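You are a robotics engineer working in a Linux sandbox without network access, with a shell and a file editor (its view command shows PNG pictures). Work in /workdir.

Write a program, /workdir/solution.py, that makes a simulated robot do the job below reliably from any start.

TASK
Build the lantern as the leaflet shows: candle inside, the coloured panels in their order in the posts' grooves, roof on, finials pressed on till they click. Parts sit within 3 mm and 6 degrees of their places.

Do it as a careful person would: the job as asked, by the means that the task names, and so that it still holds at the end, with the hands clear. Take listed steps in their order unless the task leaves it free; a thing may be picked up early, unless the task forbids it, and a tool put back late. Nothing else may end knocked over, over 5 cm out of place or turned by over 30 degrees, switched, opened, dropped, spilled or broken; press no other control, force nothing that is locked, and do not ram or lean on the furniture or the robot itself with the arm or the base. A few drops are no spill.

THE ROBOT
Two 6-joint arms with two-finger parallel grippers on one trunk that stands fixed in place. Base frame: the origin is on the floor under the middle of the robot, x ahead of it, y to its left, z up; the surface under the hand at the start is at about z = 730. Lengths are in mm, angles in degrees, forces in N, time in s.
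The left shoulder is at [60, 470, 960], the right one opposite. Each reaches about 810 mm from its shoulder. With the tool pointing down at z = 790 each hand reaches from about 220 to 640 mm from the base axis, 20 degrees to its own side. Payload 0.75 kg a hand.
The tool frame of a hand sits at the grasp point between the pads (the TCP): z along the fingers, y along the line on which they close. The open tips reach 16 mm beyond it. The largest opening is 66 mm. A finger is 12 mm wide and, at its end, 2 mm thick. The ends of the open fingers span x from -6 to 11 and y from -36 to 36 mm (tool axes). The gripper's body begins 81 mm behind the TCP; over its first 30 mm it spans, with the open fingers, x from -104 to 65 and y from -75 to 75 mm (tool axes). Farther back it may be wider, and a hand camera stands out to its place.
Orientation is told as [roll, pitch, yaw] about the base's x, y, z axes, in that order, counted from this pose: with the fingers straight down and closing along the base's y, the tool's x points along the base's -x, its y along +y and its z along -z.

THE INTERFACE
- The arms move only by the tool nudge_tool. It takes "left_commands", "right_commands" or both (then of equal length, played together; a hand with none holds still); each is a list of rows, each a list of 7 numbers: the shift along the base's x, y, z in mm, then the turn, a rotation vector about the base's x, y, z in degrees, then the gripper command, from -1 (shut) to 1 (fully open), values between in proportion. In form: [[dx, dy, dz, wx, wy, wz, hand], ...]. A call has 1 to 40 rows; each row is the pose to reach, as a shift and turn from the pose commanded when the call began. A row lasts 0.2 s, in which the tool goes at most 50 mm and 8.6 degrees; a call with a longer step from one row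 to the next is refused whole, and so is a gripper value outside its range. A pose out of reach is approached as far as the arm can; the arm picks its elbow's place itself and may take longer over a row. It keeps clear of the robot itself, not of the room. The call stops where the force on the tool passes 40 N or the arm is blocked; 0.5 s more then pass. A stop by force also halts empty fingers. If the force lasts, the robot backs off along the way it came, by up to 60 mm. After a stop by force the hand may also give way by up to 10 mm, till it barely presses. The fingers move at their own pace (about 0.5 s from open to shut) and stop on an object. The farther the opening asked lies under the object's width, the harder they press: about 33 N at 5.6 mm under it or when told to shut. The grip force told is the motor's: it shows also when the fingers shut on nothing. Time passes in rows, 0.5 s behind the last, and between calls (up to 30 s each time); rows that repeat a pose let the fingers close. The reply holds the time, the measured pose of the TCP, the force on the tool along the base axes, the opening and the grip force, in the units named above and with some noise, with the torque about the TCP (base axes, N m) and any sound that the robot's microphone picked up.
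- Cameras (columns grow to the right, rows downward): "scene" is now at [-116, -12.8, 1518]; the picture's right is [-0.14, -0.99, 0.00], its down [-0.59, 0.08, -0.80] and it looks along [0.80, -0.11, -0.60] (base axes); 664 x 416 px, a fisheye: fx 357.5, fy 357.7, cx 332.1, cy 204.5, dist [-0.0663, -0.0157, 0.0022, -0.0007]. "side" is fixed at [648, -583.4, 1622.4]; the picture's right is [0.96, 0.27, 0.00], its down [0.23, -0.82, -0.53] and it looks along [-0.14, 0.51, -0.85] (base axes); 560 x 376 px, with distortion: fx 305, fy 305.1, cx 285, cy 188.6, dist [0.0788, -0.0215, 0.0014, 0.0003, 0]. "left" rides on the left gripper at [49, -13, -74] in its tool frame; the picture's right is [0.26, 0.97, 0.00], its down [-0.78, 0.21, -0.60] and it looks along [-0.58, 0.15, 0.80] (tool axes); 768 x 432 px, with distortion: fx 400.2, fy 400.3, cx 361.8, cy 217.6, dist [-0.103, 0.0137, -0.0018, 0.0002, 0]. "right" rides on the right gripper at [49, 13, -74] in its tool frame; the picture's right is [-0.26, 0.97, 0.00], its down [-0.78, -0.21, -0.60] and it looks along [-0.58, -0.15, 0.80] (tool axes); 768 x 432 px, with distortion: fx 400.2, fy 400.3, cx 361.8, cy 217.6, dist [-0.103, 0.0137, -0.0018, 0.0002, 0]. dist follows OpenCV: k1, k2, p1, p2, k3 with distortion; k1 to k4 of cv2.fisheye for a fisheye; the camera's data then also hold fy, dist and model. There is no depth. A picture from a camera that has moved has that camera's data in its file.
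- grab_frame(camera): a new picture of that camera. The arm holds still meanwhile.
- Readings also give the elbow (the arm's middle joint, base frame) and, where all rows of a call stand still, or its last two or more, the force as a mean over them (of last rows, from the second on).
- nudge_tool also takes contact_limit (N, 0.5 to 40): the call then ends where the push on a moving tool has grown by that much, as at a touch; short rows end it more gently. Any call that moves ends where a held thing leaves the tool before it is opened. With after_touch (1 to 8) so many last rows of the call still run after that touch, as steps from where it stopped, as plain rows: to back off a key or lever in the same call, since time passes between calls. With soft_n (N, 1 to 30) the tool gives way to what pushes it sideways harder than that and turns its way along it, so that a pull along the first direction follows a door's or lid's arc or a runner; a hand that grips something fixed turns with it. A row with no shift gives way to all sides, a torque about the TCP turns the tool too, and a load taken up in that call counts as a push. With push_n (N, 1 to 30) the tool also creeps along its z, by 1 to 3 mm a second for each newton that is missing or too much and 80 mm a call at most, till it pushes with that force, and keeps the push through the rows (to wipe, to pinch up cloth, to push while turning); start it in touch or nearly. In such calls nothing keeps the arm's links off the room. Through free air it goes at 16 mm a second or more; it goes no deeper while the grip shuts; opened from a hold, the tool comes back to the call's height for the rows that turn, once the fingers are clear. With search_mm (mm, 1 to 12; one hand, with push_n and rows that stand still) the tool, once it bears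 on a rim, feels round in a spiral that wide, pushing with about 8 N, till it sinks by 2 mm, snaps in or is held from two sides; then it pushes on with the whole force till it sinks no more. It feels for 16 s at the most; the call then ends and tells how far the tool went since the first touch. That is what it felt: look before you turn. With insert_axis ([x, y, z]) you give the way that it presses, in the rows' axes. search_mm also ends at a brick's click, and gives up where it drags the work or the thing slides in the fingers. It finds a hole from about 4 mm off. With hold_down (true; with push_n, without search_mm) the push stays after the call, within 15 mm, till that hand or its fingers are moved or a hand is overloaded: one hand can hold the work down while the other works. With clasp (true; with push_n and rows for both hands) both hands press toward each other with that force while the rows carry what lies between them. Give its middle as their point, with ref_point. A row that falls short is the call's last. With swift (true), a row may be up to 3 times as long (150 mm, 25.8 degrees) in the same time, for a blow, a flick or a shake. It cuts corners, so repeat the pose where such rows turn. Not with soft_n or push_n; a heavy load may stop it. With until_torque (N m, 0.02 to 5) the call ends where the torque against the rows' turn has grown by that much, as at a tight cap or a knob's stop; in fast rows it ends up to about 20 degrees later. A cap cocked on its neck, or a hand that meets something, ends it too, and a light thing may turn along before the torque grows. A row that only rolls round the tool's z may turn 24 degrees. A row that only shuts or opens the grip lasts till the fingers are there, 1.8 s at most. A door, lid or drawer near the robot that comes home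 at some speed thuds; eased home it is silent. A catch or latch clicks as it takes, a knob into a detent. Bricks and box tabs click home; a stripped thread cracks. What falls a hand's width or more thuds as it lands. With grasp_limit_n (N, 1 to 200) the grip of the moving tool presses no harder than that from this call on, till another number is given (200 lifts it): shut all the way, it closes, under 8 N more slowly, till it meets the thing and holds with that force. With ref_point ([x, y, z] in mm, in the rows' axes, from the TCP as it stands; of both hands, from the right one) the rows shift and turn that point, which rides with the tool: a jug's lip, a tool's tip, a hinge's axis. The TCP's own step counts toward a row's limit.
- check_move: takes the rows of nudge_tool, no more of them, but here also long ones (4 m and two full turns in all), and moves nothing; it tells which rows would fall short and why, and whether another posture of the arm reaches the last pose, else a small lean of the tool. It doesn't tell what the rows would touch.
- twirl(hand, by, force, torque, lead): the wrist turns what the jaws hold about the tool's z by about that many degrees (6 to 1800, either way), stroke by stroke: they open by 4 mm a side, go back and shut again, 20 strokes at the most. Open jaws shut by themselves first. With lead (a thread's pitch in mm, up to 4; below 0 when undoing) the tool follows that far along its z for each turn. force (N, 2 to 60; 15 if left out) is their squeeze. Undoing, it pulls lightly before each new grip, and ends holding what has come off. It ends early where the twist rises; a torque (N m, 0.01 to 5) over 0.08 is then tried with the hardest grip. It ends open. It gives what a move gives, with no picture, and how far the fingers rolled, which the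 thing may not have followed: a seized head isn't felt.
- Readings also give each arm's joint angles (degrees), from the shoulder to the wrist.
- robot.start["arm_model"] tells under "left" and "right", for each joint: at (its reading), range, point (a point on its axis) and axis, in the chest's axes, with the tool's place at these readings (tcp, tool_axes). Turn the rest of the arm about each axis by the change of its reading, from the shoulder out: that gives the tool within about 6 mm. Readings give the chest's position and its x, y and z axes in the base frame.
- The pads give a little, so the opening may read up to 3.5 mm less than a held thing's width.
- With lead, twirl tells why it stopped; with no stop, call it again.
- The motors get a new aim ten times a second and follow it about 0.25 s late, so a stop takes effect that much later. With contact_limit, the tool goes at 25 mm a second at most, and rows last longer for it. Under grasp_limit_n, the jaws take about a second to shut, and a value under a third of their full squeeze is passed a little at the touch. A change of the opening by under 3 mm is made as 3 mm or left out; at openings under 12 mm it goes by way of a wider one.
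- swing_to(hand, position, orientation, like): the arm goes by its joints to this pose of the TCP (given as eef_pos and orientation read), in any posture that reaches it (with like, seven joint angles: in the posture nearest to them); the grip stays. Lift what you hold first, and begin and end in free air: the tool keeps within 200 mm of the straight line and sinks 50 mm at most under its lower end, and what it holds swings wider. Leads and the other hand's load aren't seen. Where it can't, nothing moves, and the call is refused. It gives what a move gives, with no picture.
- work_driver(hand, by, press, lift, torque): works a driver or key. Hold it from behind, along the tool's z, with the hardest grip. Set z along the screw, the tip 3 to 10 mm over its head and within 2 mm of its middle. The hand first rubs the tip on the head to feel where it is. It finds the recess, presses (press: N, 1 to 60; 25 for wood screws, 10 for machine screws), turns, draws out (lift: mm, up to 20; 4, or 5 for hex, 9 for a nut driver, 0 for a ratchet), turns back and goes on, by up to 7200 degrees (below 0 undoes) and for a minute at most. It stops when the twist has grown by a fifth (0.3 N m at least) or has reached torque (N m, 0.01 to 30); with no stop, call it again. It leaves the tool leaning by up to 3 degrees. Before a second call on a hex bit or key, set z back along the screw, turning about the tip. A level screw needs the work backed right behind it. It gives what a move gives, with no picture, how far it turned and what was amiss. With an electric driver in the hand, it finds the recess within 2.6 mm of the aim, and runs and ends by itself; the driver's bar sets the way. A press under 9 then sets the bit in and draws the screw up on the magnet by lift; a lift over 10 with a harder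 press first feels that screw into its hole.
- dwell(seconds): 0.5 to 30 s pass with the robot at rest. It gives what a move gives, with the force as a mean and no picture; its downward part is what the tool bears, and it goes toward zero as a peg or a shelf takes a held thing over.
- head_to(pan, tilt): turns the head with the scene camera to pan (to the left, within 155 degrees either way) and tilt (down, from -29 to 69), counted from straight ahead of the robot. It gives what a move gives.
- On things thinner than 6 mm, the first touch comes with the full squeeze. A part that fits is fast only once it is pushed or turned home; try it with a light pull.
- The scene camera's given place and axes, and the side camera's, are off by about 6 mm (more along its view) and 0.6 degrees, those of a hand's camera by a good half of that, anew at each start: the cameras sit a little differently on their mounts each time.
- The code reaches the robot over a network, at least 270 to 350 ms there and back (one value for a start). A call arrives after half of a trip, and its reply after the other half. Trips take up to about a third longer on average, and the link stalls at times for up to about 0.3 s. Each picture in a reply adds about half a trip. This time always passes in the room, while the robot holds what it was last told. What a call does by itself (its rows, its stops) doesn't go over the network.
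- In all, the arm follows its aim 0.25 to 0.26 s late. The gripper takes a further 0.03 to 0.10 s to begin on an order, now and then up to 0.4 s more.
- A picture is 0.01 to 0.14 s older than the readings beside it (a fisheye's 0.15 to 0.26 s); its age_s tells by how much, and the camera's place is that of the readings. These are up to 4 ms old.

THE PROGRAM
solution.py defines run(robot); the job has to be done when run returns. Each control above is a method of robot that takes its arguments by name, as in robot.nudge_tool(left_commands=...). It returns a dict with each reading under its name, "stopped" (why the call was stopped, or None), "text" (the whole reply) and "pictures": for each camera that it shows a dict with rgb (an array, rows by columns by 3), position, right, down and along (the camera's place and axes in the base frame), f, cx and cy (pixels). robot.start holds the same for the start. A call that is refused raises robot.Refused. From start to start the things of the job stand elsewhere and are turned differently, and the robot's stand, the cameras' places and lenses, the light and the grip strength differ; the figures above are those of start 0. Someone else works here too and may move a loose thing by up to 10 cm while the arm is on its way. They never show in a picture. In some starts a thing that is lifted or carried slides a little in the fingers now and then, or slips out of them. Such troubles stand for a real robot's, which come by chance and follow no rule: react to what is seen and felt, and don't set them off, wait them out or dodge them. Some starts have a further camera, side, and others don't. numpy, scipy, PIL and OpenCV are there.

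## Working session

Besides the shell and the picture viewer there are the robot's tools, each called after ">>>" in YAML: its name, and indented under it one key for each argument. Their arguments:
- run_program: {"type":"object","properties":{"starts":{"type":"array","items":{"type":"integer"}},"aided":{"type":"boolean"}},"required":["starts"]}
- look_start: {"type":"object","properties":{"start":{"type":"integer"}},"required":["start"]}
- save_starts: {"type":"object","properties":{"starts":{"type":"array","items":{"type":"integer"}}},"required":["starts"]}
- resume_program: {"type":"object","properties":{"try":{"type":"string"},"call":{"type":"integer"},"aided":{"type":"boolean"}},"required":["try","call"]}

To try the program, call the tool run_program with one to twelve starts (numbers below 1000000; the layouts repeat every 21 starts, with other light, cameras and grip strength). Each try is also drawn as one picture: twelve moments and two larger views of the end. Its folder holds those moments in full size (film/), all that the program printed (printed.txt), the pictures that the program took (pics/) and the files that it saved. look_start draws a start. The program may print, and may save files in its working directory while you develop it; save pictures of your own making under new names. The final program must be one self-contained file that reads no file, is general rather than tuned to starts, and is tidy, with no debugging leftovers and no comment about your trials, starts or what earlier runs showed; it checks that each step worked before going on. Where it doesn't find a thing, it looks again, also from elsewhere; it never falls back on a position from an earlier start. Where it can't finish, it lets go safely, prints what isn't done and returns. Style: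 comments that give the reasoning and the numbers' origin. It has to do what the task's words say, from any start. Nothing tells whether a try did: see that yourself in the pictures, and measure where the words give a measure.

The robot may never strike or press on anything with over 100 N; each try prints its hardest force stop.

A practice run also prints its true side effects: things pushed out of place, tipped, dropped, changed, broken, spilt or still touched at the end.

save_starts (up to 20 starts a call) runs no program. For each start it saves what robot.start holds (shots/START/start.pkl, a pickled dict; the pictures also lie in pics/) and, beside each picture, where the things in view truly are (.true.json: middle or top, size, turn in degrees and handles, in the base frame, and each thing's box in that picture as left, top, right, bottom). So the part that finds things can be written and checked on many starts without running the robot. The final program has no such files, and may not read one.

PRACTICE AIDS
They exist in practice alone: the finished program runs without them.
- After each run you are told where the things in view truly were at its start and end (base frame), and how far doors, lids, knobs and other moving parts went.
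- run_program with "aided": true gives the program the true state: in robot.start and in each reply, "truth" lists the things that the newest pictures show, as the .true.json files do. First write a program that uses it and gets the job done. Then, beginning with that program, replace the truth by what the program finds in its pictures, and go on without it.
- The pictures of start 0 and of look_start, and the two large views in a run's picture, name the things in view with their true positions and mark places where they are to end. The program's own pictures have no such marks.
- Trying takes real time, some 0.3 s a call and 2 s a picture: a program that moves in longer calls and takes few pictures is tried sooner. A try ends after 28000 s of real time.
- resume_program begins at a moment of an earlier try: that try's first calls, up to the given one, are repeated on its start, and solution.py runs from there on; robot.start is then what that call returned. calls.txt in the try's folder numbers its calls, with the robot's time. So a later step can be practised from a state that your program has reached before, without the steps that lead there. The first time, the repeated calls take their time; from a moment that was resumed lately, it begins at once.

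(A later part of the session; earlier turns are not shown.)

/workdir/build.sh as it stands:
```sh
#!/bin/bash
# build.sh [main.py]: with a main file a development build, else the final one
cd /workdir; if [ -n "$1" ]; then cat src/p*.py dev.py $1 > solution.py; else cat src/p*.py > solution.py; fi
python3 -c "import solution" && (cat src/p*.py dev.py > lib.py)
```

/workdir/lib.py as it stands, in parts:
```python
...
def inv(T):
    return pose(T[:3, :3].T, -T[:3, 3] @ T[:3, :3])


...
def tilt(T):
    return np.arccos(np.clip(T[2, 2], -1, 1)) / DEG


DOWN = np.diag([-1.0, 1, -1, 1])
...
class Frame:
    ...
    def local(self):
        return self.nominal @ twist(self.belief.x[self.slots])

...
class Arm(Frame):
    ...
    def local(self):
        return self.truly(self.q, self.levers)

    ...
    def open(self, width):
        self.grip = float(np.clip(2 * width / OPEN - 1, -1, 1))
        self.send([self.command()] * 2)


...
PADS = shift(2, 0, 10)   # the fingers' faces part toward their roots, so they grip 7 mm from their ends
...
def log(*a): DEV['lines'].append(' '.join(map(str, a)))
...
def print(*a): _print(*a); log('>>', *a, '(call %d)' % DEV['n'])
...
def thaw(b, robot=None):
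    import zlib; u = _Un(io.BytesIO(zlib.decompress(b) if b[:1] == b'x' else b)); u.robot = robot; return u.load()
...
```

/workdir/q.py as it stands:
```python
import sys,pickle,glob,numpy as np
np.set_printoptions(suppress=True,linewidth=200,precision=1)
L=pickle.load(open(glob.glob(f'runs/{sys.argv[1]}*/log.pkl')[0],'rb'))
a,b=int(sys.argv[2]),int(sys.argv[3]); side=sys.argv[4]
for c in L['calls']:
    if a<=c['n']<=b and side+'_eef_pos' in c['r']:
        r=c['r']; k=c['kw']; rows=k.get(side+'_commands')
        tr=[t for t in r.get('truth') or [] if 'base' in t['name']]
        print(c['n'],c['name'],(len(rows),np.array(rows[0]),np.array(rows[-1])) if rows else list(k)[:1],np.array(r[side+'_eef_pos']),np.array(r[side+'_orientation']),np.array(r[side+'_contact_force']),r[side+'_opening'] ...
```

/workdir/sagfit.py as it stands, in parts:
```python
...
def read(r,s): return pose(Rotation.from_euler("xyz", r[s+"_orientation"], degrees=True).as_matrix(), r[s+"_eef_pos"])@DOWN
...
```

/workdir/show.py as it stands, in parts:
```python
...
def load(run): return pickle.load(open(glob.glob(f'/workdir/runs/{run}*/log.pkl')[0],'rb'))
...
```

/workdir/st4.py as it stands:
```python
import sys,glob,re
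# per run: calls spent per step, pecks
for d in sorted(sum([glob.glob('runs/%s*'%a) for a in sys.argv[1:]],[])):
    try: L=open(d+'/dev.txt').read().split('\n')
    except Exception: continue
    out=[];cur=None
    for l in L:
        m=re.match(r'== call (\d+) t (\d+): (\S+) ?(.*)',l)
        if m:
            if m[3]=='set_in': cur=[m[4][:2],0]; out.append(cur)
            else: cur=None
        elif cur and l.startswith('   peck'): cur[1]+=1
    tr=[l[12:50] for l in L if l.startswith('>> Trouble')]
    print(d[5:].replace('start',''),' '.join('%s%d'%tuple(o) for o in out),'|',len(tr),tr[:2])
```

```bash
cd /workdir; python3 st4.py 056; grep -n -B14 -A6 "^>> Trouble" runs/056_start220/dev.txt | cut -c1-170; grep -A16 "take candle" runs/056_start229/dev.txt | cut -c1-150
```

```text
056_220 ho1 ca1 po1 po1 po1 po1 bl2 gr2 ye2 re2 ro1 fi1 fi1 fi1 fi1 | 2 ['the base is not where it was (call 12)', 'the post is not where it was (call 308']
056_229 ho1 ca1 po1 po1 po1 po1 bl2 gr2 ye2 re2 ro1 fi1 fi1 fi1 fi1 | 0 []
056_235 ho1 ca1 po1 po1 po1 po1 bl2 gr2 ye2 re2 ro1 fi1 fi1 fi1 fi1 | 0 []
056_236 ho1 ca1 po1 po1 po1 po1 bl2 gr2 ye2 re4 ro1 fi1 fi1 fi1 fi1 | 0 []
056_504 ho1 ca1 po1 po1 po1 po1 bl2 gr2 ye2 re2 ro1 fi1 fi1 fi2 fi1 | 0 []
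056_522 ho1 ca1 po1 po1 po1 po1 bl2 gr2 ye2 re2 ro1 fi1 fi1 fi1 fi1 | 0 []
056_539 ho1 ca1 po1 po1 po2 po1 bl2 gr2 ye2 re2 ro1 fi1 fi1 fi1 fi1 | 0 []
056_544 ho1 ca1 po1 po1 po1 po1 bl2 gr2 ye2 re2 ro1 fi1 fi1 fi1 fi1 | 0 []
056_545 ho1 ca1 po1 po1 po1 po2 bl2 gr2 ye2 re2 ro1 fi1 fi1 fi1 fi1 | 0 []
056_556 ho1 ca1 po1 po1 po1 po1 bl2 gr2 ye2 re2 ro1 fi1 fi1 fi1 fi1 | 0 []
10-  SEARCH pic 0 post [582. 137. 751.] err [-11.   3.  -1.] yaw 13 true 0.0 tilt 0 [0.77, 0.85, 0.79, 0.82]
11-  SEARCH pic 0 post [582.  76. 750.] err [-11.   3.  -1.] yaw 8 true -90.0 tilt 0 [0.77, 0.85, 0.79, 0.82]
12-  SEARCH pic 0 holder [362. 203. 734.] err [-14.  -1.   4.] yaw -0 true -125.0 tilt 0 [0.91]
13-  SEARCH pic 0 candle [337. 273. 733.] err [-14.  -2.   3.] yaw -0 true -86.0 tilt 0 [0.95]
14-  SEARCH pic 0 finial [514. 125. 734.] err [-11.   2.  -2.] yaw -0 true -90.0 tilt 0 [0.84, 0.7, 0.68, 0.64]
15-  SEARCH pic 0 finial [462.  69. 734.] err [-11.   1.  -2.] yaw 0 true -90.0 tilt 0 [0.84, 0.7, 0.68, 0.64]
16-  SEARCH pic 0 finial [463. 124. 734.] err [-11.   1.  -2.] yaw -0 true -90.0 tilt 0 [0.84, 0.7, 0.68, 0.64]
17-  SEARCH pic 0 finial [515.  70. 734.] err [-10.   2.  -2.] yaw -0 true -90.0 tilt 0 [0.84, 0.7, 0.68, 0.64]
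18-   pic 1 fingers: True found 0.98 surprise 1.6 n 120 move [ 1.6 -1.6  2.  -0.   0.5 -0.1] 
19-   pic 1 base: True found 0.88 surprise 1.3 n 561 move [17.5 -4.7  3.4 -3.  -2.4  1. ] 
20-   pic 2 base: True found 0.93 surprise 1.0 n 305 move [ 0.8  1.3  0.3 -0.4 -0.1  0. ] 
21-   pic 3 base: False found 0.15 surprise 2.4 n 200 move [ 1.2  3.8  0.7  0.5 -0.1  0.1] 
22-   pic 3 base: False found 0.14 surprise 2.0 n 203 move [ 1.8  5.5 -1.2  0.8  0.6  0.4] 
23-  grip 66.0 0.1 call 12
24:>> Trouble: the base is not where it was (call 12)
25-== call 12 t 30: fetch_base 
26-  SEARCH pic 4 base [ 585. -105.  730.] err [-6.  5.  0.] yaw 3 true -88.0 tilt 0 [1.03]
27-   pic 5 base: True found 0.89 surprise 0.5 n 546 move [ 1.4  1.5 -0.1 -0.1 -0.2 -0.4] 
28-   pic 6 base: True found 0.95 surprise 0.4 n 346 move [-0.1  0.2  0.2 -0.1  0.   0. ] 
29-   pic 7 base: True found 0.91 surprise 0.4 n 193 move [0.1 0.  0.2 0.1 0.1 0.1] 
30-  grip 52.8 32.7 call 29
--
320-   peck off [ 0.2 -0.3  9.3 -0.2 -0.4  0.5] h 9.3 a 0.5 F [ 1.1 -1.5  3. ] call 281
321-   steer off [ 0.5  0.3  5.9 -0.3 -0.6  0.5] h 5.9 a 0.7 F [ 1.9 -1.4  2.9] call 282
322-   steer off [-0.1 -0.2  2.2 -0.3 -0.6  0.5] h 2.2 a 0.3 F [ 1.5 -1.6  3.4] call 283
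323-   steer off [ 0.  -0.4  0.9 -0.6 -0.6  0.5] h 0.9 a 0.6 F [ 1.6 -0.7  6.6] call 284
324-   pic 74 whole: True found 0.74 surprise 0.7 n 655 move [ 0.1 -0.   0.   0.3  0.2 -0. ] 
325-   pic 74 base: True found 0.97 surprise 0.6 n 145 move [-0.  -0.  -0.1 -0.  -0.  -0. ] 
326-   pic 74 post: True found 0.76 surprise 1.4 n 476 move [ 0.5 -0.5  0.4 -1.  -1.   1. ] 
327-  RESULT post [0.5 0.4 1.7]
328-== call 290 t 566: take post
329-  plan post [589. 196. 752.] -> [365. -66. 752.] left lean 20 pads [ 0.  0. 95.] yaws -89 0 0.1s
330-   pic 75 post: True found 0.80 surprise 1.0 n 409 move [ 0.4  0.4 -0.6  0.2  0.1 -0.2] 
331-   pic 75 finial: True found 0.99 surprise 1.6 n 87 move [-1.  -0.7  2.3  0.7 -0.7 -0. ] 
332-   pic 76 post: True found 0.87 surprise 0.6 n 268 move [ 0.1  0.1 -0.3 -0.1 -0.  -0. ] 
333-  grip 39.9 0.0 call 308
334:>> Trouble: the post is not where it was (call 308)
335-== call 308 t 595: take post
336-  SEARCH pic 77 post [599. 200. 752.] err [ 6.  6. -0.] yaw 17 true 0.0 tilt 0 [0.55]
337-   pic 78 post: True found 0.79 surprise 2.8 n 411 move [-7.3 -5.6 -0.2 -1.7 -1.  -0.1] 
338-  GROOVES [592. 195. 751.] err [-2.  3. -1.] yaw 0 true 0.0 tilt 0
339-  plan post [592. 195. 751.] -> [365. -66. 752.] left lean 20 pads [ 0.  0. 95.] yaws -90 0 0.1s
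340-   pic 79 post: True found 0.78 surprise 2.9 n 410 move [-2.3 -0.6  0.1 -0.3  0.8 -0. ] 
== call 90 t 176: take candle
  plan candle [497. 193. 734.] -> [318. -12. 761.] left lean 0 pads [ 0.  0. 18.] yaws -135 -76 1.0s
   pic 21 candle: True found 0.96 surprise 1.0 n 126 move [-2.4 -4.1 -1.7 -0.9  0.2  0. ] 
   pic 21 finial: not in view
   pic 21 finial: True found 0.95 surprise 1.1 n 87 move [-0.2  0.   2.6  1.2 -0.2  0. ] 
   pic 22 candle: True found 1.00 surprise 1.5 n 125 move [ 0.7  0.3  1.8 -0.2 -0.3 -0. ] 
  grip 35.4 32.7 call 104
   steer off [179.1 198.7 -13.9   0.7   1.8 -59.1] h -13.9 a 267.5 F [-3.5  1.4 -1.9] call 105
   steer off [177.  200.2  -8.2   0.8   2.4 -59.2] h -8.2 a 267.2 F [ 3.3 -3.1 -3.7] call 106
   steer off [180.2 198.4   7.2   0.6   0.2 -58.9] h 7.2 a 268.0 F [10.2 -5.9 -2.9] call 107
== call 107 t 207: set_in candle
   watch off [-0.1 -0.4 32.1  0.3 -0.5  0.2] h 32.1 a 0.4 F [-0.2 -0.6  2.4] call 109
   pic 23 whole: True found 0.84 surprise 0.6 n 346 move [ 0.7  0.4 -0.3 -0.1 -0.  -0. ] 
   pic 23 base: True found 0.97 surprise 0.3 n 507 move [-0.   0.   0.1  0.  -0.   0. ] 
   pic 24 whole: True found 0.93 surprise 0.9 n 125 move [-0.3 -0.1  0.4 -0.   0.5  0.1] 
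   pic 24 base: True found 0.98 surprise 1.0 n 148 move [-0.1  0.1 -0.2 -0.  -0.2 -0. ] 
   pic 23 holder: True found 0.83 surprise 2.0 n 181 move [ 0.8  0.5  0.4 -0.1  0.1 -0. ] 
```

```bash
cd /workdir && python3 q.py 056_start220 300 308 left | cut -c1-200; cat > m_cg.py <<'E'
from lib import *
import glob
for d in sorted(sum([glob.glob('runs/%s*'%a) for a in ('048','049','052','056')],[])):
    try: L=pickle.load(open(d+'/log.pkl','rb'))
    except Exception: continue
    out=[]
    for name in 'holder','candle':
        m=[m for m in L['marks'] if m['text']=='set_in '+name][0]; P=[p for p in L['pics'] if p['n']>m['n']][5]
        rig=thaw(P['state']); c=[p for p in rig.parts if p.name==name][0]
        T=inv(c.local())@PADS; out.append('%s %s lean %4.1f'%(name,T[:3,3].round(1),tilt(T@DOWN)))
    print(d[5:],*out)
E
python3 m_cg.py 2>&1 | tail -30
```

```text
300 nudge_tool (4, array([-2.2, -2.2, -3.9,  0.1,  0.3, -0.2,  0.2]), array([ -1.6, -10.6, -23.6,  -0. ,   0.2,  -0.2,   0.2])) [593.6 197.  870.5] [  1.2 -18.3 -88.6] [ 3.4 -0.4  3.6] 39.9 [([318.0, 
301 nudge_tool (1, array([-1.4, -1.2, -0.6,  0. ,  0. ,  0. ,  0.2]), array([-1.4, -1.2, -0.6,  0. ,  0. ,  0. ,  0.2])) [592.3 195.2 868. ] [  1.1 -18.2 -88.7] [ 4.1 -1.3  2. ] 39.9 [([318.0, -18.0, 
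302 nudge_tool (3, array([-0.7, -0.3, -3.7,  0.2,  0.3, -0. ,  0.2]), array([ -1.1,  -3.8, -15.7,   0.4,   0.4,   0. ,   0.2])) [588.4 191.1 850. ] [  0.2 -17.8 -88.6] [-10.7   4.3   0. ] 39.9 [([318.
303 nudge_tool (6, array([ 1.6,  0.2,  4.7, -0.2, -0.5,  0.1,  0.2]), array([ 9.8,  1.3, 27.9, -1. , -2.9,  0.5,  0.2])) [591.8 192.2 851.8] [  0.9 -17.7 -88.5] [-1.   0.1 -3.3] 39.9 [([318.0, -18.0, 
304 nudge_tool (2, array([-0.6, -1.6,  2.6,  0. ,  0. ,  0. ,  0.2]), array([-1.2, -3.1,  5.1,  0. ,  0. ,  0. ,  0.2])) [593.6 191.8 856.4] [  1.2 -17.8 -88.1] [-3.8  0.9 -4.3] 39.9 [([318.0, -18.0, 
305 nudge_tool (1, array([-2.6,  0.1, -1.4,  0. ,  0. ,  0. ,  0.2]), array([-2.6,  0.1, -1.4,  0. ,  0. ,  0. ,  0.2])) [593.5 191.  857.7] [  1.5 -17.9 -88.1] [15.5 -6.4 -0.4] 39.9 [([318.0, -18.0, 
306 nudge_tool (5, array([-0.8,  1. , -4.3,  0.1,  0.5, -0.1,  0.2]), array([ -4.1,   4.8, -21.5,   0.6,   2.3,  -0.5,   0.2])) [588.3 193.3 849. ] [  0.5 -17.8 -88.5] [ 2.1 -1.4 -0.4] 39.9 [([318.0, 
307 nudge_tool (2, array([ 2.2, -0.8,  3.9,  0. ,  0. ,  0. ,  0.2]), array([ 4.3, -1.5,  7.8,  0. ,  0. ,  0. ,  0.2])) [593.6 190.6 865.4] [  1.  -18.3 -88.9] [-14.4   6.   -0.7] 39.9 [([318.0, -18.
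308 nudge_tool (9, array([-0. , -1.2, 13.6, -0.7, -1.3, -0.1,  0.2]), array([-1.9, 15.7, 55.1, -0.6, -1.3,  0.2,  0.2])) [590.2 205.7 895.8] [ -0.2 -17.8 -88.4] [-1.6  0.3 -3.7] 39.9 [([318.0, -18.0, 
048_start208 holder [ 0.8 -0.4 25.8] lean  0.4 candle [-0.4 -0.5 14.6] lean  0.3
048_start209 holder [ 1.  -0.9 25.4] lean  0.6 candle [ 0.1 -1.1 15.7] lean  0.5
048_start213 holder [-0.4  0.4 24.4] lean  0.6 candle [ 0.   0.  14.8] lean  0.8
048_start214 holder [ 0.4 -0.3 25.8] lean  0.5 candle [ 0.6  0.4 15. ] lean  0.4
048_start215 holder [ 0.4 -0.4 25.7] lean  0.3 candle [ 0.6 -0.5 15. ] lean  0.6
048_start216 holder [ 1.  -0.5 26.7] lean  0.3 candle [ 0.  -0.1 15.3] lean  0.2
049_start201 holder [ 0.6 -0.3 25.7] lean  0.3 candle [ 0.5 -0.3 14.8] lean  0.2
049_start202 holder [ 0.   0.3 24.9] lean  0.7 candle [ 0.2 -0.3 15.1] lean  0.4
049_start217 holder [-0.   0.1 25.3] lean  0.2 candle [-0.   0.1 15.1] lean  0.5
049_start218 holder [ 0.4 -1.1 25.2] lean  0.8 candle [ 0.1 -0.  14.5] lean  0.2
049_start219 holder [-0.9  0.5 24.4] lean  0.7 candle [ 0.3 -0.1 14.4] lean  0.3
049_start220 holder [ 0.4 -0.3 25.5] lean  0.9 candle [ 0.7 -0.3 13.9] lean  0.8
052_start235 holder [-1.   1.1 25.1] lean  0.6 candle [-0.1 -0.1 16.7] lean  0.9
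052_start236 holder [ 1.6 -1.4 25.4] lean  0.4 candle [ 1.  -0.9 14.9] lean  0.1
052_start237 holder [ 0.3 -0.2 25.6] lean  0.2 candle [ 0.1 -0.1 16. ] lean  0.3
052_start238 holder [-0.   0.1 26.4] lean  0.4 candle [ 0.5 -0.4 15.1] lean  0.3
052_start243 holder [ 0.6 -0.3 25.6] lean  0.7 candle [ 0.6 -0.6 15.3] lean  0.4
052_start244 holder [-0.4  0.5 24.7] lean  0.6 candle [-1.1  2.  13.3] lean  0.2
056_start220 holder [-0.4  0.6 25.6] lean  0.6 candle [ 0.9 -0.5 15. ] lean  0.4
056_start229 holder [ 0.8 -0.7 26. ] lean  0.6 candle [-0.9 -1.1 16.5] lean  0.2
056_start235 holder [ 0.   0.  26.2] lean  0.4 candle [-0.3 -0.1 16.1] lean  0.6
056_start236 holder [ 0.1  0.  26.5] lean  0.3 candle [ 0.2 -0.  14.1] lean  0.2
056_start504 holder [-0.4 -0.2 25.1] lean  0.3 candle [-0.9 -0.9 14.8] lean  0.0
056_start522 holder [ 0.5 -0.4 26. ] lean  0.7 candle [ 0.5 -0.2 16.7] lean  1.5
056_start539 holder [-0.7  0.3 24.9] lean  0.5 candle [ 0.3 -0.2 14.9] lean  0.3
056_start544 holder [-0.8  1.  24.4] lean  0.2 candle [-0.7 -0.9 14.2] lean  0.8
056_start545 holder [ 0.6 -0.5 26.7] lean  0.6 candle [-1.  -1.1 16.2] lean  0.3
056_start556 holder [ 0.3 -0.2 26. ] lean  0.4 candle [ 1.5 -0.7 15.1] lean  0.5
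```

```bash
cd /workdir && sed -n 60,190p src/p1_geometry.py; cat src/p2_shapes.py
```

```text
def inv(T):
    return pose(T[:3, :3].T, -T[:3, 3] @ T[:3, :3])


def apply(T, points):
    return np.asarray(points, float) @ T[:3, :3].T + T[:3, 3]


def rotvec(R):
    w = np.array([R[2, 1] - R[1, 2], R[0, 2] - R[2, 0], R[1, 0] - R[0, 1]]) / 2
    sin, cos = norm(w), (np.trace(R) - 1) / 2
    if cos < -0.9:
        return Rotation.from_matrix(R).as_rotvec(degrees=True)
    return w * np.arctan2(sin, cos) / max(sin, 1e-12) / DEG


def twist(x):
    T = turn(*x[3:6])
    T[:3, 3] = x[:3]
    return T


def untwist(T):
    return np.concatenate([T[:3, 3], rotvec(T[:3, :3])])


def moved(T, d):
    """T shifted along, and turned in place about, the robot's axes."""
    return pose(turn(*d[3:6])[:3, :3] @ T[:3, :3], T[:3, 3] + d[:3])


def offset(A, B):
    """The d for which moved(A, d) is B."""
    return np.concatenate([B[:3, 3] - A[:3, 3], rotvec(B[:3, :3] @ A[:3, :3].T)])


def covariance(sigmas, about=np.eye(4)):
    """Of a frame that may shift along and turn about the axes of a pose in it."""
    R = about[:3, :3]
    A = np.block([[R, np.cross(about[:3, 3], R.T).T * DEG], [0 * R, R]]) * sigmas
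    return A @ A.T


def unit(v):
    return np.asarray(v, float) / (norm(v) + 1e-12)


def heading(v):
    return np.arctan2(v[1], v[0]) / DEG


def tilt(T):
    return np.arccos(np.clip(T[2, 2], -1, 1)) / DEG


DOWN = np.diag([-1.0, 1, -1, 1])


def hand_pose(p, yaw, lean=0):
    """Fingers down at p, turned by yaw, their tips leaning away from the hand's camera."""
    return shift(*p) @ turn(z=yaw) @ turn(y=-lean) @ DOWN


# ---------------------------------------------------------------------------
# Kinematics. The lengths and ranges are those of robot.start["arm_model"].
# ---------------------------------------------------------------------------

UPPER_ARM, FOREARM, HAND = np.array([59.55, 0, 300]), 300, 200
REACH = 596   # shoulder to wrist; 606 stretched, where small moves cost large joint turns
# Some degrees inside the joints' ranges, and off the straight wrist's singularity. The upper arm
# leans back by 26 degrees at most: nothing is known of the room behind and beside the shoulders.
JOINT_LOW, JOINT_HIGH = np.array([-165, -26, 10, -130, 12, -165]), np.array([165, 66, 170, 130, 120, 165])


def shoulder(sign):
    return np.array([60, 470 * sign, 960.0])


def wrist(T):
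    return T[:3, 3] - HAND * T[:3, 2]


def forward(q, sign):
    """The tool's pose at joint angles q, and the joints' places and axes."""
    R, p, places, axes = np.eye(3), shoulder(sign), [], []
    links = (0, 0, 0), UPPER_ARM, (0, 0, FOREARM), (0, 0, 0), (0, 0, HAND), (0, 0, 0)
    for angle, rolls, link in zip(q, (1, 0, 0, 1, 0, 1), links):
        axis = np.array([0, 0, -sign] if rolls else [0, 1, 0], float)
        places.append(p)
        axes.append(R @ axis)
        R = R @ cv2.Rodrigues(axis * angle * DEG)[0]
        p = p + R @ link
    return pose(R, p), np.array(places), np.array(axes)


def jacobian(q, sign, point=None):
    """Shift of a point that rides with the tool, and the tool's turn, per degree of each joint."""
    T, places, axes = forward(q, sign)
    return np.vstack([np.cross(axes, (T[:3, 3] if point is None else point) - places).T * DEG, axes.T])


def levers(q, sign):
    """How hard the hand's weight bears on each joint; about 1 for the shoulder of an arm held far out."""
    return jacobian(q, sign)[2] / 10


def inverse(T, sign):
    """Joint angles for a tool pose, elbow up; beyond reach, those of the stretched arm."""
    w = wrist(T) - shoulder(sign)
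    upper, crank = norm(UPPER_ARM), np.arctan2(UPPER_ARM[0], UPPER_ARM[2])
    bend = np.arccos(np.clip((w @ w - upper ** 2 - FOREARM ** 2) / (2 * upper * FOREARM), -1, 1))
    lift = np.arctan2(norm(w[:2]), w[2]) - np.arctan2(FOREARM * np.sin(bend), upper + FOREARM * np.cos(bend))
    M = (turn(z=heading(w)) @ turn(y=(lift + bend) / DEG))[:3, :3].T @ T[:3, :3]
    return np.array([-sign * heading(w), (lift - crank) / DEG, (bend + crank) / DEG,
                     -sign * heading(M[:, 2]), tilt(M), -sign * heading((-M[2, 0], M[2, 1]))])


def reachable(T, sign, spare=0):
    q = inverse(T, sign)
    return norm(wrist(T) - shoulder(sign)) < REACH - spare and np.all((JOINT_LOW < q) & (q < JOINT_HIGH))


# ---------------------------------------------------------------------------
# Shapes. Sizes come from fitting these models to close pictures of the parts.
# ---------------------------------------------------------------------------

WOOD, BRASS, WHITE, RED, GREEN, BLUE, PLAIN = range(7)


def between(a, b, step):
    """Evenly spaced values or points from a to b, half a step off both ends."""
    a, b = np.asarray(a, float), np.asarray(b, float)
    n = max(1, round(norm(b - a) / step))
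    return a + np.multiply.outer((np.arange(n) + 0.5) / n, b - a)


def circle(n):
    a = np.arange(n) * 2 * np.pi / n
    return np.c_[np.cos(a), np.sin(a), np.zeros(n)]


def square(half, x=0, y=0):
    return [(x - half, y - half), (x + half, y - half), (x + half, y + half), (x - half, y + half)]


class Shape:
    """Edges to fit, and painted convex lumps that hide and collide, with points on their skin.

    step is the points' spacing; paint is the one by which the thing is best told in a picture."""

    def __init__(self, step, paint=WOOD):
        self.step, self.paint = step, paint
        self.edges, self.cones, self.bends, self.solids, self.lumps = [], [], [], [], []
        self.skin, self.corners = np.zeros((0, 3)), np.zeros((0, 3))

    def line(self, a, b):
        points = between(a, b, self.step)
        self.edges.append((points, np.tile(unit(np.subtract(b, a)), (len(points), 1))))
        return self

    def loop(self, outline, z):
        for a, b in zip(outline, outline[1:] + outline[:1]):
            self.line((*a, z), (*b, z))
        return self

    def prism(self, outline, z0, z1):
        for corner in outline:
            self.line((*corner, z0), (*corner, z1))
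        return self.loop(outline, z0).loop(outline, z1)

    def ring(self, r, z, x=0, y=0):
        for arc in np.split(circle(4 * max(3, round(1.5 * r / self.step))), 4):
            self.edges.append((r * arc + (x, y, z), np.cross((0, 0, 1), arc)))
        return self

    def solid(self, corners, paint):
        self.solids.append(np.unique(ConvexHull(corners).equations.round(5), axis=0))
        self.lumps.append((corners, paint))
        self.corners = np.vstack([self.corners, corners])
        return self

    def coat(self, points):
        self.skin = np.vstack([self.skin, points])

    def box(self, xs, ys, zs, paint):
        spans = xs, ys, zs
        for k in range(3):
            rows = [span if j == k else between(*span, 4 * self.step) for j, span in enumerate(spans)]
            self.coat(list(itertools.product(*rows)))
        return self.solid(list(itertools.product(*spans)), paint)

    def lathe(self, profile, paint, rings=()):
        """A body of revolution from (radius, height) pairs; those numbered in rings are sharp."""
        for (r0, z0), (r1, z1) in zip(profile, profile[1:]):
            for r, z in between((r0, z0), (r1, z1), 2.5 * self.step):
                self.coat(r * circle(max(4, round(2.5 * r / self.step))) + (0, 0, z))
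            if z1 != z0:
                self.cones.append((r0, z0, r1, z1))
                self.solid(np.vstack([r0 * circle(20) + (0, 0, z0), r1 * circle(20) + (0, 0, z1)]), paint)
        for k, (r, z) in enumerate(profile):
            if k in rings:
                self.ring(r, z)
            elif 0 < k < len(profile) - 1:
                slopes = np.diff(profile[k - 1:k + 2], axis=0)
                self.bends.append((r, z, circle(max(12, round(6 * r / self.step))), slopes))
        return self

    def outline(self, eye):
        """Points on the edges and on the round bodies' contours as seen from eye,
        with their directions and the number of the edge that each belongs to."""
        edges = list(self.edges)
        for r0, z0, r1, z1 in self.cones:
            cos = (r0 + (r1 - r0) * (eye[2] - z0) / (z1 - z0)) / (norm(eye[:2]) + 1e-9)
            for side in (1, -1) if abs(cos) < 1 else ():
                a = heading(eye) * DEG + side * np.arccos(cos)
                ends = [np.array([r * np.cos(a), r * np.sin(a), z]) for r, z in ((r0, z0), (r1, z1))]
                points = between(*ends, self.step)
                edges.append((points, np.tile(unit(ends[1] - ends[0]), (len(points), 1))))
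        for r, z, round_, slopes in self.bends:
            # The contour runs along a bend where one of its two sides faces the eye and the other doesn't.
            below, above = (dz * (round_ @ eye - r) - dr * (eye[2] - z) for dr, dz in slopes)
            arcs = np.array_split(round_[below * above < 0], 2)
            edges += [(r * arc + (0, 0, z), np.cross((0, 0, 1), arc)) for arc in arcs]
        points, directions = zip(*edges)
        return np.vstack(points), np.vstack(directions), np.repeat(np.arange(len(edges)), [len(p) for p in points])

    def hides(self, eye, points):
        """Whether the line from each point to the eye passes through a solid."""
        out, points = np.zeros(len(points), bool), points.T.copy()
        for planes in self.solids:
            at_eye = planes[:, :3] @ eye[:, None] + planes[:, 3:]
            if at_eye.max() < 0:
                continue   # the camera's own housing
            at_point = planes[:, :3] @ points + planes[:, 3:]
            fall = at_point - at_eye
            # The solids are shrunk a little, so that they don't hide their own edges.
            t = (at_point + 0.15) / np.where(fall == 0, -1e-9, fall)
            out |= np.where(fall > 0, t, 0).max(0, initial=0) < np.where(fall > 0, 1, t).min(0, initial=1)
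        return out

    def distance(self, points, far=60):
        """How far the nearest of the points lies outside the solids (a lower bound, far at most)."""
        near = points[((points > self.corners.min(0) - far) & (points < self.corners.max(0) + far)).all(1)]
        return min((s[:, :3] @ near.T + s[:, 3:]).max(0).min(initial=far) for s in self.solids)

    def add(self, other, T):
        """Take in the lumps of another shape at T, and every second point of its sharp edges."""
        self.edges += [(apply(T, points[::2]), directions[::2] @ T[:3, :3].T) for points, directions in other.edges]
        for corners, paint in other.lumps:
            self.solid(apply(T, corners), paint)

    def middle(self):
        return (self.corners.min(0) + self.corners.max(0)) / 2

    def cloud(self):
        return np.vstack([self.skin, self.corners[::2]] + [points[::3] for points, _ in self.edges])


BASE_TOP = 22         # the base's upper face above its underside
PITCH = 50            # sockets, pins and the roof's holes lie this far from the middle, both ways
HOLDER_TOP = 30.7
TENON = 13            # a post's tenon; the post's frame sits at its shoulder
POST_TOP = 114.2      # the shoulder to the face that bears the roof
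PIN_TOP = 133.6
PANEL_HALF, PANEL_TOP = 45, 113
ROOF_PLATE = 8


def base_shape():
    shape = Shape(3).prism(square(73.8), 0.9, 7.9).prism(square(66.85), 7.9, BASE_TOP).ring(14, BASE_TOP)
    shape.box((-73.8, 73.8), (-73.8, 73.8), (0.9, 7.9), WOOD)
    shape.box((-66.85, 66.85), (-66.85, 66.85), (7.9, BASE_TOP), WOOD)
    shape.step = 2
    for x, y in square(PITCH):
        shape.loop(square(5.6, x, y), BASE_TOP)
    return shape


def holder_shape():
    shape = Shape(2, BRASS).lathe([(11.7, 0), (13, 4), (13, 17.6)], BRASS, [0])
    return shape.lathe([(24, 17.6), (24, HOLDER_TOP), (0, HOLDER_TOP)], BRASS, [0, 1]).ring(21.3, HOLDER_TOP)


def candle_shape():
    """Only its top shows white; its side takes on the colour of what it stands on."""
    shape = Shape(2, WHITE).lathe([(19, 0), (19, 18), (6, 18)], PLAIN, [0, 1])
    shape.solid(np.vstack([18 * circle(20) + (0, 0, z) for z in (17, 18)]), WHITE)
    return shape.lathe([(2.4, 18), (4.5, 24.4), (0.7, 36)], BRASS)


def post_shape():
    """Its two grooves face +x and +y."""
    g, d = 3, 4
    shape = Shape(2.5).prism([(-9, -9), (9, -9), (9, -g), (d, -g), (d, g), (9, g), (9, 9),
                              (g, 9), (g, d), (-g, d), (-g, 9), (-9, 9)], 0, POST_TOP)
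    for xs, ys in ((-9, d), (-9, d)), ((-9, 9), (-9, -g)), ((-9, -g), (-9, 9)), ((g, 9), (g, 9)):
        shape.box(xs, ys, (0, POST_TOP), WOOD)
    shape.step = 1.5
    shape.prism(square(4.9), -TENON, 0).box((-4.9, 4.9), (-4.9, 4.9), (-TENON, 0), WOOD)
    shape.step = 1
    return shape.lathe([(3, POST_TOP), (3, PIN_TOP - 4), (1.4, PIN_TOP)], BRASS, [0, 2])


def panel_shape(paint):
    """Its width runs along x."""
    w, frame = PANEL_HALF, 11
    shape = Shape(2.5, paint).prism([(-w, -2), (w, -2), (w, 2), (-w, 2)], 0, PANEL_TOP)
    for xs, zs, colour in (((-w, frame - w), (0, PANEL_TOP), WOOD), ((w - frame, w), (0, PANEL_TOP), WOOD),
                           ((-w, w), (PANEL_TOP - frame, PANEL_TOP), WOOD), ((-w, w), (0, frame), WOOD),
                           ((frame - w, w - frame), (frame, PANEL_TOP - frame), paint)):
        shape.box(xs, (-2, 2), zs, colour)
    for y in -2, 2:
        pane = [(frame - w, y, frame), (w - frame, y, frame),
                (w - frame, y, PANEL_TOP - frame), (frame - w, y, PANEL_TOP - frame)]
        for a, b in zip(pane, pane[1:] + pane[:1]):
            shape.line(a, b)
    return shape


def roof_shape():
    shape = Shape(3, BRASS).prism(square(69), 0, ROOF_PLATE).box((-69, 69), (-69, 69), (0, ROOF_PLATE), WOOD)
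    shape.lathe([(33.7, ROOF_PLATE), (36.7, 17), (27.5, 31), (18, 40), (7.2, 45), (7.2, 48)], BRASS, [0])
    shape.step = 1.5
    for x, y in square(PITCH):
        shape.ring(4, ROOF_PLATE, x, y).ring(4, 0, x, y)
    return shape.lathe([(11, 48), (11, 59.5), (0, 59.5)], BRASS, [0, 1])


def finial_shape():
    return Shape(1.3, BRASS).lathe([(7.8, 0), (7.8, 10), (9, 16), (7, 20.3), (2.3, 25.4), (1, 31)], BRASS, [0])


def finger_edges(opening):
    """The edges of both fingers that their own camera sees, in the tool's frame."""
    shape = Shape(1.2)
    for s in 1, -1:
        y = s * (opening / 2 + 0.4)
        shape.line((7.5, y, 17), (-2.5, y, 17)).line((-2.5, y, 17), (-14.7, y + s * 3.25, -19))
        shape.line((7.5, y + s * 2.5, 17), (12.2, y + s * 11.3, -5))
    return shape


@functools.cache
def hand_shape(opening):
    """Fingers, gripper and wrist in the tool's frame, traced from the other hand's pictures."""
    shape = Shape(3)
    # Each finger's wedge, knuckle and root, as cross-sections: x, y outward from the pad, z.
    pieces = ([((-3.5, 8.5), (-0.2, 3.8), 18), ((-30, 23), (5, 31), -50)],
              [((12, 21), (6, 36), -36), ((8, 31), (7, 42), -44), ((8, 31), (7, 42), -58)],
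              [((-30, 24), (5, 42), -50), ((-24, 24), (5, 42), -81)])
    for s, sections in itertools.product((1, -1), pieces):
        corners = [(x, s * (opening / 2 + y), z) for xs, ys, z in sections for x in xs for y in ys]
        shape.solid(corners, PLAIN).coat(corners)
    shape.box((-32, 32), (-75, 75), (-128, -81), PLAIN).box((-42, 42), (-42, 42), (-225, -128), PLAIN)
    return shape.box((-107, -32), (-24, 24), (-145, -92), PLAIN).box((34, 66), (-26, 26), (-100, -62), PLAIN)
```

```bash
cd /workdir && cat src/p3_vision.py; ./build.sh; cp solution.py bak/final_057.py; rm -rf bak/src_057; cp -r src bak/src_057; grep -n -i "truth\|debug\|trial\|start [0-9]\|run [0-9]\|open(\"\|pickle\|import " solution.py; awk 'length>120' solution.py | wc -l; python3 -m pyflakes solution.py 2>&1 | head
```

```text
# ---------------------------------------------------------------------------
# Pictures
# ---------------------------------------------------------------------------

# Brightness and two colour differences; the latter are stressed because shading leaves them alone.
CHANNELS = np.array([[1 / 3, 1 / 3, 1 / 3], [2, -2, 0], [0, 1.5, -1.5]], np.float32)
EDGE_NOISE = 0.3   # px: the error of a whole edge's place, however many points lie on it


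class View:
    """One picture with its lens."""

    def __init__(self, picture):
        self.rgb = picture["rgb"]
        self.size = np.array(self.rgb.shape[1::-1])
        self.focal = np.array([picture["f"], picture.get("fy", picture["f"])])
        self.centre = np.array([picture["cx"], picture["cy"]])
        self.dist, self.fisheye = np.array(picture["dist"], float), picture["model"] == "fisheye"
        axes = np.stack([picture["right"], picture["down"], picture["along"]], 1)
        self.told = pose(Rotation.from_matrix(axes).as_matrix(), picture["position"])
        smooth = cv2.GaussianBlur(self.rgb.astype(np.float32), (0, 0), 0.6)
        # The lens blurs light, not grey values, so edges lie right only with the gamma undone.
        self.light = 255 * (smooth / 255) ** 2.2
        self.logs = np.log(smooth + 8) @ CHANNELS.T
        self.cover = []   # (shape, pose in the camera's frame) of all that may hide something
        self.ridges = {}

    def pixels(self, X):
        xy = X[..., :2] / np.maximum(X[..., 2:], 1e-3)
        r2, k = (xy ** 2).sum(-1, keepdims=True), self.dist
        if self.fisheye:
            r = np.sqrt(r2) + 1e-9
            t = np.arctan(r)
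            xy = xy / r * t * (1 + t ** 2 * (k[0] + t ** 2 * (k[1] + t ** 2 * (k[2] + t ** 2 * k[3]))))
        else:
            r2 = np.minimum(r2, 2.5)   # the polynomial means nothing far outside the picture
            p = k[[3, 2]]
            xy = xy * (1 + r2 * (k[0] + r2 * (k[1] + r2 * k[4])) + 2 * np.clip(xy, -2, 2) @ p[:, None]) + r2 * p
        return xy * self.focal + self.centre

    def shows(self, shape, T, points):
        """Which points of a shape at T are inside the picture and not hidden."""
        X = apply(T, points)
        uv = self.pixels(X)
        ok = (X[:, 2] > 15) & (uv > 3).all(1) & (uv < self.size - 4).all(1)
        for other, where in [(shape, T)] + self.cover:
            ok[ok] = ~other.hides(inv(where)[:3, 3], apply(inv(where), X[ok]))
        return ok

    def edges(self, shape, T):
        points, directions, number = shape.outline(inv(T)[:3, 3])
        ok = self.shows(shape, T, points)
        return points[ok], directions[ok], number[ok]

    def project(self, T, points, directions):
        """Edge points' pixels, the edges' normals there, and the pixels' change with a twist of T."""
        X = apply(T, points)
        uv = self.pixels(X)
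        G = np.stack([self.pixels(X + 0.01 * T[:3, k]) - uv for k in range(3)], -1) * 100
        along = np.einsum("nij,nj->ni", G, directions)
        normals = along[:, ::-1] * (-1, 1) / (norm(along, axis=1, keepdims=True) + 1e-9)
        return uv, normals, np.concatenate([G, np.cross(points[:, None], G) * DEG], -1)

    def nearest_edges(self, uv, normals, reach):
        """How far along its normal each point has an edge of the picture, and how clear that is (0 to 1)."""
        d = np.arange(-reach - 2, reach + 2.01, 0.5)
        profile = 0
        for along in range(-2, 3):
            at = (uv + along * normals[:, ::-1] * (1, -1))[:, None] + d[:, None] * normals[:, None]
            profile += cv2.remap(self.light, at.astype(np.float32), None, cv2.INTER_LINEAR,
                                 borderMode=cv2.BORDER_REPLICATE) / 5
        level = 2.2 * profile.mean(1, keepdims=True) + 6
        d, g = d[2:-2], norm((profile[:, 4:] - profile[:, :-4]) / level @ CHANNELS.T, axis=2)
        peak = np.zeros(g.shape, bool)
        peak[:, 1:-1] = (g[:, 1:-1] >= g[:, :-2]) & (g[:, 1:-1] > g[:, 2:])
        i = np.arange(len(g))
        k = np.argmax(peak * np.minimum(g, 0.5) * np.exp(-(d / reach) ** 2), 1).clip(1, len(d) - 2)
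        a, b, c = g[i, k - 1], g[i, k], g[i, k + 1]
        clear = peak[i, k] * np.clip((b - 0.04) / 0.12, 0, 1)
        return np.where(clear > 0, d[k] + 0.25 * (a - c) / np.minimum(a - 2 * b + c, -1e-6), 0), clear

    def ridge_maps(self, blur):
        """Edge strength (0 to 1) for eight directions, widened by blur pixels."""
        if blur not in self.ridges:
            if blur:
                maps = [cv2.GaussianBlur(cv2.dilate(m, np.ones((blur + 1, blur + 1))), (0, 0), blur / 2)
                        for m in self.ridge_maps(0)]
            else:
                smooth = cv2.GaussianBlur(self.logs, (0, 0), 0.8)
                gx, gy = (cv2.Sobel(smooth, cv2.CV_32F, *order) / 4 for order in ((1, 0), (0, 1)))
                across = [norm(gx * np.float32(np.cos(a)) + gy * np.float32(np.sin(a)), axis=2)
                          for a in np.arange(8) * np.pi / 8]
                maps = [np.maximum(across[k] - across[k - 4], 0) for k in range(8)]
                maps = [m / (m + 0.1) for m in maps]
            self.ridges[blur] = np.array(maps)
        return self.ridges[blur]

    def sample(self, maps, layers, uv):
        u, v = (np.clip(np.rint(uv[..., k]).astype(int), 0, self.size[k] - 1) for k in (0, 1))
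        return maps[layers, v, u]


def thinned(count, most):
    return np.linspace(0, count - 1, min(count, most)).astype(int)


def guesses(view, shape, T, spread):
    """A few poses near T (covariance spread) at which the outline lies on edges of the picture.

    Thousands are drawn, and the best bred on ever sharper edge maps."""
    points, directions, _ = view.edges(shape, T)
    if len(points) < 10:
        return [T]
    some = thinned(len(points), 160)
    uv, normals, G = view.project(T, points[some], directions[some])
    layers = np.rint(np.arctan2(normals[:, 1], normals[:, 0]) * 8 / np.pi).astype(int) % 8
    root = np.linalg.cholesky(spread)
    _, sway, axes = np.linalg.svd(G.reshape(-1, 6) @ root / np.sqrt(len(uv)), full_matrices=False)
    if sway[0] < 0.7:
        return [T]
    root, dice = root @ axes.T, np.random.default_rng(0)
    moves = (G @ root).reshape(-1, 6).T.astype(np.float32)
    z = 1.4 * dice.standard_normal((int(np.clip(60 * np.prod(1 + sway / 2), 1000, 16000)), 6))
    for blur in (8, 4, 2, 0)[0 if sway[0] > 15 else 1 if sway[0] > 4 else 2:]:
        at = uv + (z.astype(np.float32) @ moves).reshape(len(z), -1, 2)
        score = view.sample(view.ridge_maps(blur), layers, at).mean(1) - 0.002 * (z ** 2).sum(1)
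        best, z = [], z[np.argsort(-score)[:1500]]
        while len(z) and len(best) < (40 if blur else 3):
            best.append(z[0])
            z = z[norm((z - z[0]) * sway, axis=1) > 1.5 + blur / 2]
        z = np.repeat(best, 100, 0) + dice.standard_normal((100 * len(best), 6)) * np.minimum(0.5 * blur / sway, 0.7)
    return [T @ twist(root @ z) for z in best]


def mixup(uv, normals):
    """How far an edge may seem off because a parallel one runs within 3.5 px of it."""
    across, along = (n @ uv.T - (n * uv).sum(1, keepdims=True) for n in (normals, normals[:, ::-1] * (1, -1)))
    beside = (np.abs(across) < 3.5) & (np.abs(along) < 5) & (np.abs(normals @ normals.T) > 0.97)
    return np.abs(across * beside).max(1) / 2


def fit(view, shape, T, expected, spread):
    """Pull the outline at T onto the picture's edges, against the spring of the expected pose.

    Returns the pose, the information that the edges give on it, and the share of them found."""
    spring = block_diag(np.linalg.inv(spread), EDGE_NOISE ** -2)
    for reach in 4, 3, 2, 1.5:
        points, directions, number = view.edges(shape, T)
        if len(points) < 10:
            return T, 0 * spread, 0.0
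        uv, normals, G = view.project(T, points, directions)
        gap, clear = view.nearest_edges(uv, normals, reach)
        # A seventh unknown lets the whole outline swell, as bright things do. Without it, a small
        # part's size in the picture would seem to tell its distance far better than it does.
        outward = uv - uv.mean(0)
        J = np.c_[np.einsum("ni,nij->nj", normals, G), (normals * outward).sum(1) / (norm(outward, axis=1) + 1)]
        # The points of one edge err together, so an edge counts as three at most.
        weight = clear / np.maximum(np.bincount(number)[number] / 3, 2) / (EDGE_NOISE ** 2 + mixup(uv, normals) ** 2)
        stretch, x = np.r_[untwist(inv(expected) @ T), 0], np.zeros(7)
        for width in reach, reach / 2, 0.8, 0.8:
            w = weight / (1 + ((gap - J @ x) / width) ** 2) ** 2
            H = J.T @ (J * w[:, None])
            x = np.linalg.solve(H + spring, J.T @ (w * gap) - spring @ stretch)
        T = T @ twist(x)
    information = H[:6, :6] - np.outer(H[:6, 6], H[:6, 6]) / (H + spring)[6, 6]
    return T, information, float(np.mean(np.minimum(2 * clear, 1) * (np.abs(gap - J @ x) < 0.9)))


def match(view, shape, expected, spread):
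    """The best fit near the expected pose, and its distance from it in standard deviations."""
    fits = []
    for guess in guesses(view, shape, expected, spread):
        T, information, found = fit(view, shape, guess, expected, spread)
        x = untwist(inv(expected) @ T)
        fits.append((T, information, found, np.sqrt(x @ np.linalg.solve(spread, x))))
    return max(fits, key=lambda f: f[2] - 0.003 * f[3] ** 2)


10:import functools
11:import itertools
13:import cv2
14:import numpy as np
15:from scipy.linalg import block_diag
16:from scipy.optimize import linear_sum_assignment
17:from scipy.spatial import ConvexHull
18:from scipy.spatial.transform import Rotation
0
python3.13: No module named pyflakes
```

```bash
cd /workdir && cmp solution.py bak/final_057.py && wc solution.py && python3 -c "import ast;ast.parse(open('solution.py').read())" && ls
```

```text
 2011 12693 96414 solution.py
bak
build.sh
col.pkl
det_data.py
det_test.py
dev.py
dev_vis.py
e1.py
e2.py
e3.py
e4.py
e5.py
ed.py
err.pkl
ex_lib.py
kin.py
left.pkl
lg.sh
lib.py
lib_old.py
m_cg.py
m_eye.py
m_peck.py
meas.py
old
pics
q.ed
q.py
q2.py
q3.py
q4.py
runs
sagfit.py
shots
show.py
solution.py
sp.py
src
st1.py
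st10.py
st11.py
st12.py
st2.py
st3.py
st4.py
st5.py
st6.py
st7.py
st8.py
st9.py
start0
t1.py
t2.py
t3.py
t_eye.py
t_way.py
tl.py
v
vw.py
x0.py
x1.py
x2.py
x3.py
x4.py
x5.py
x6.py
x7.py
```

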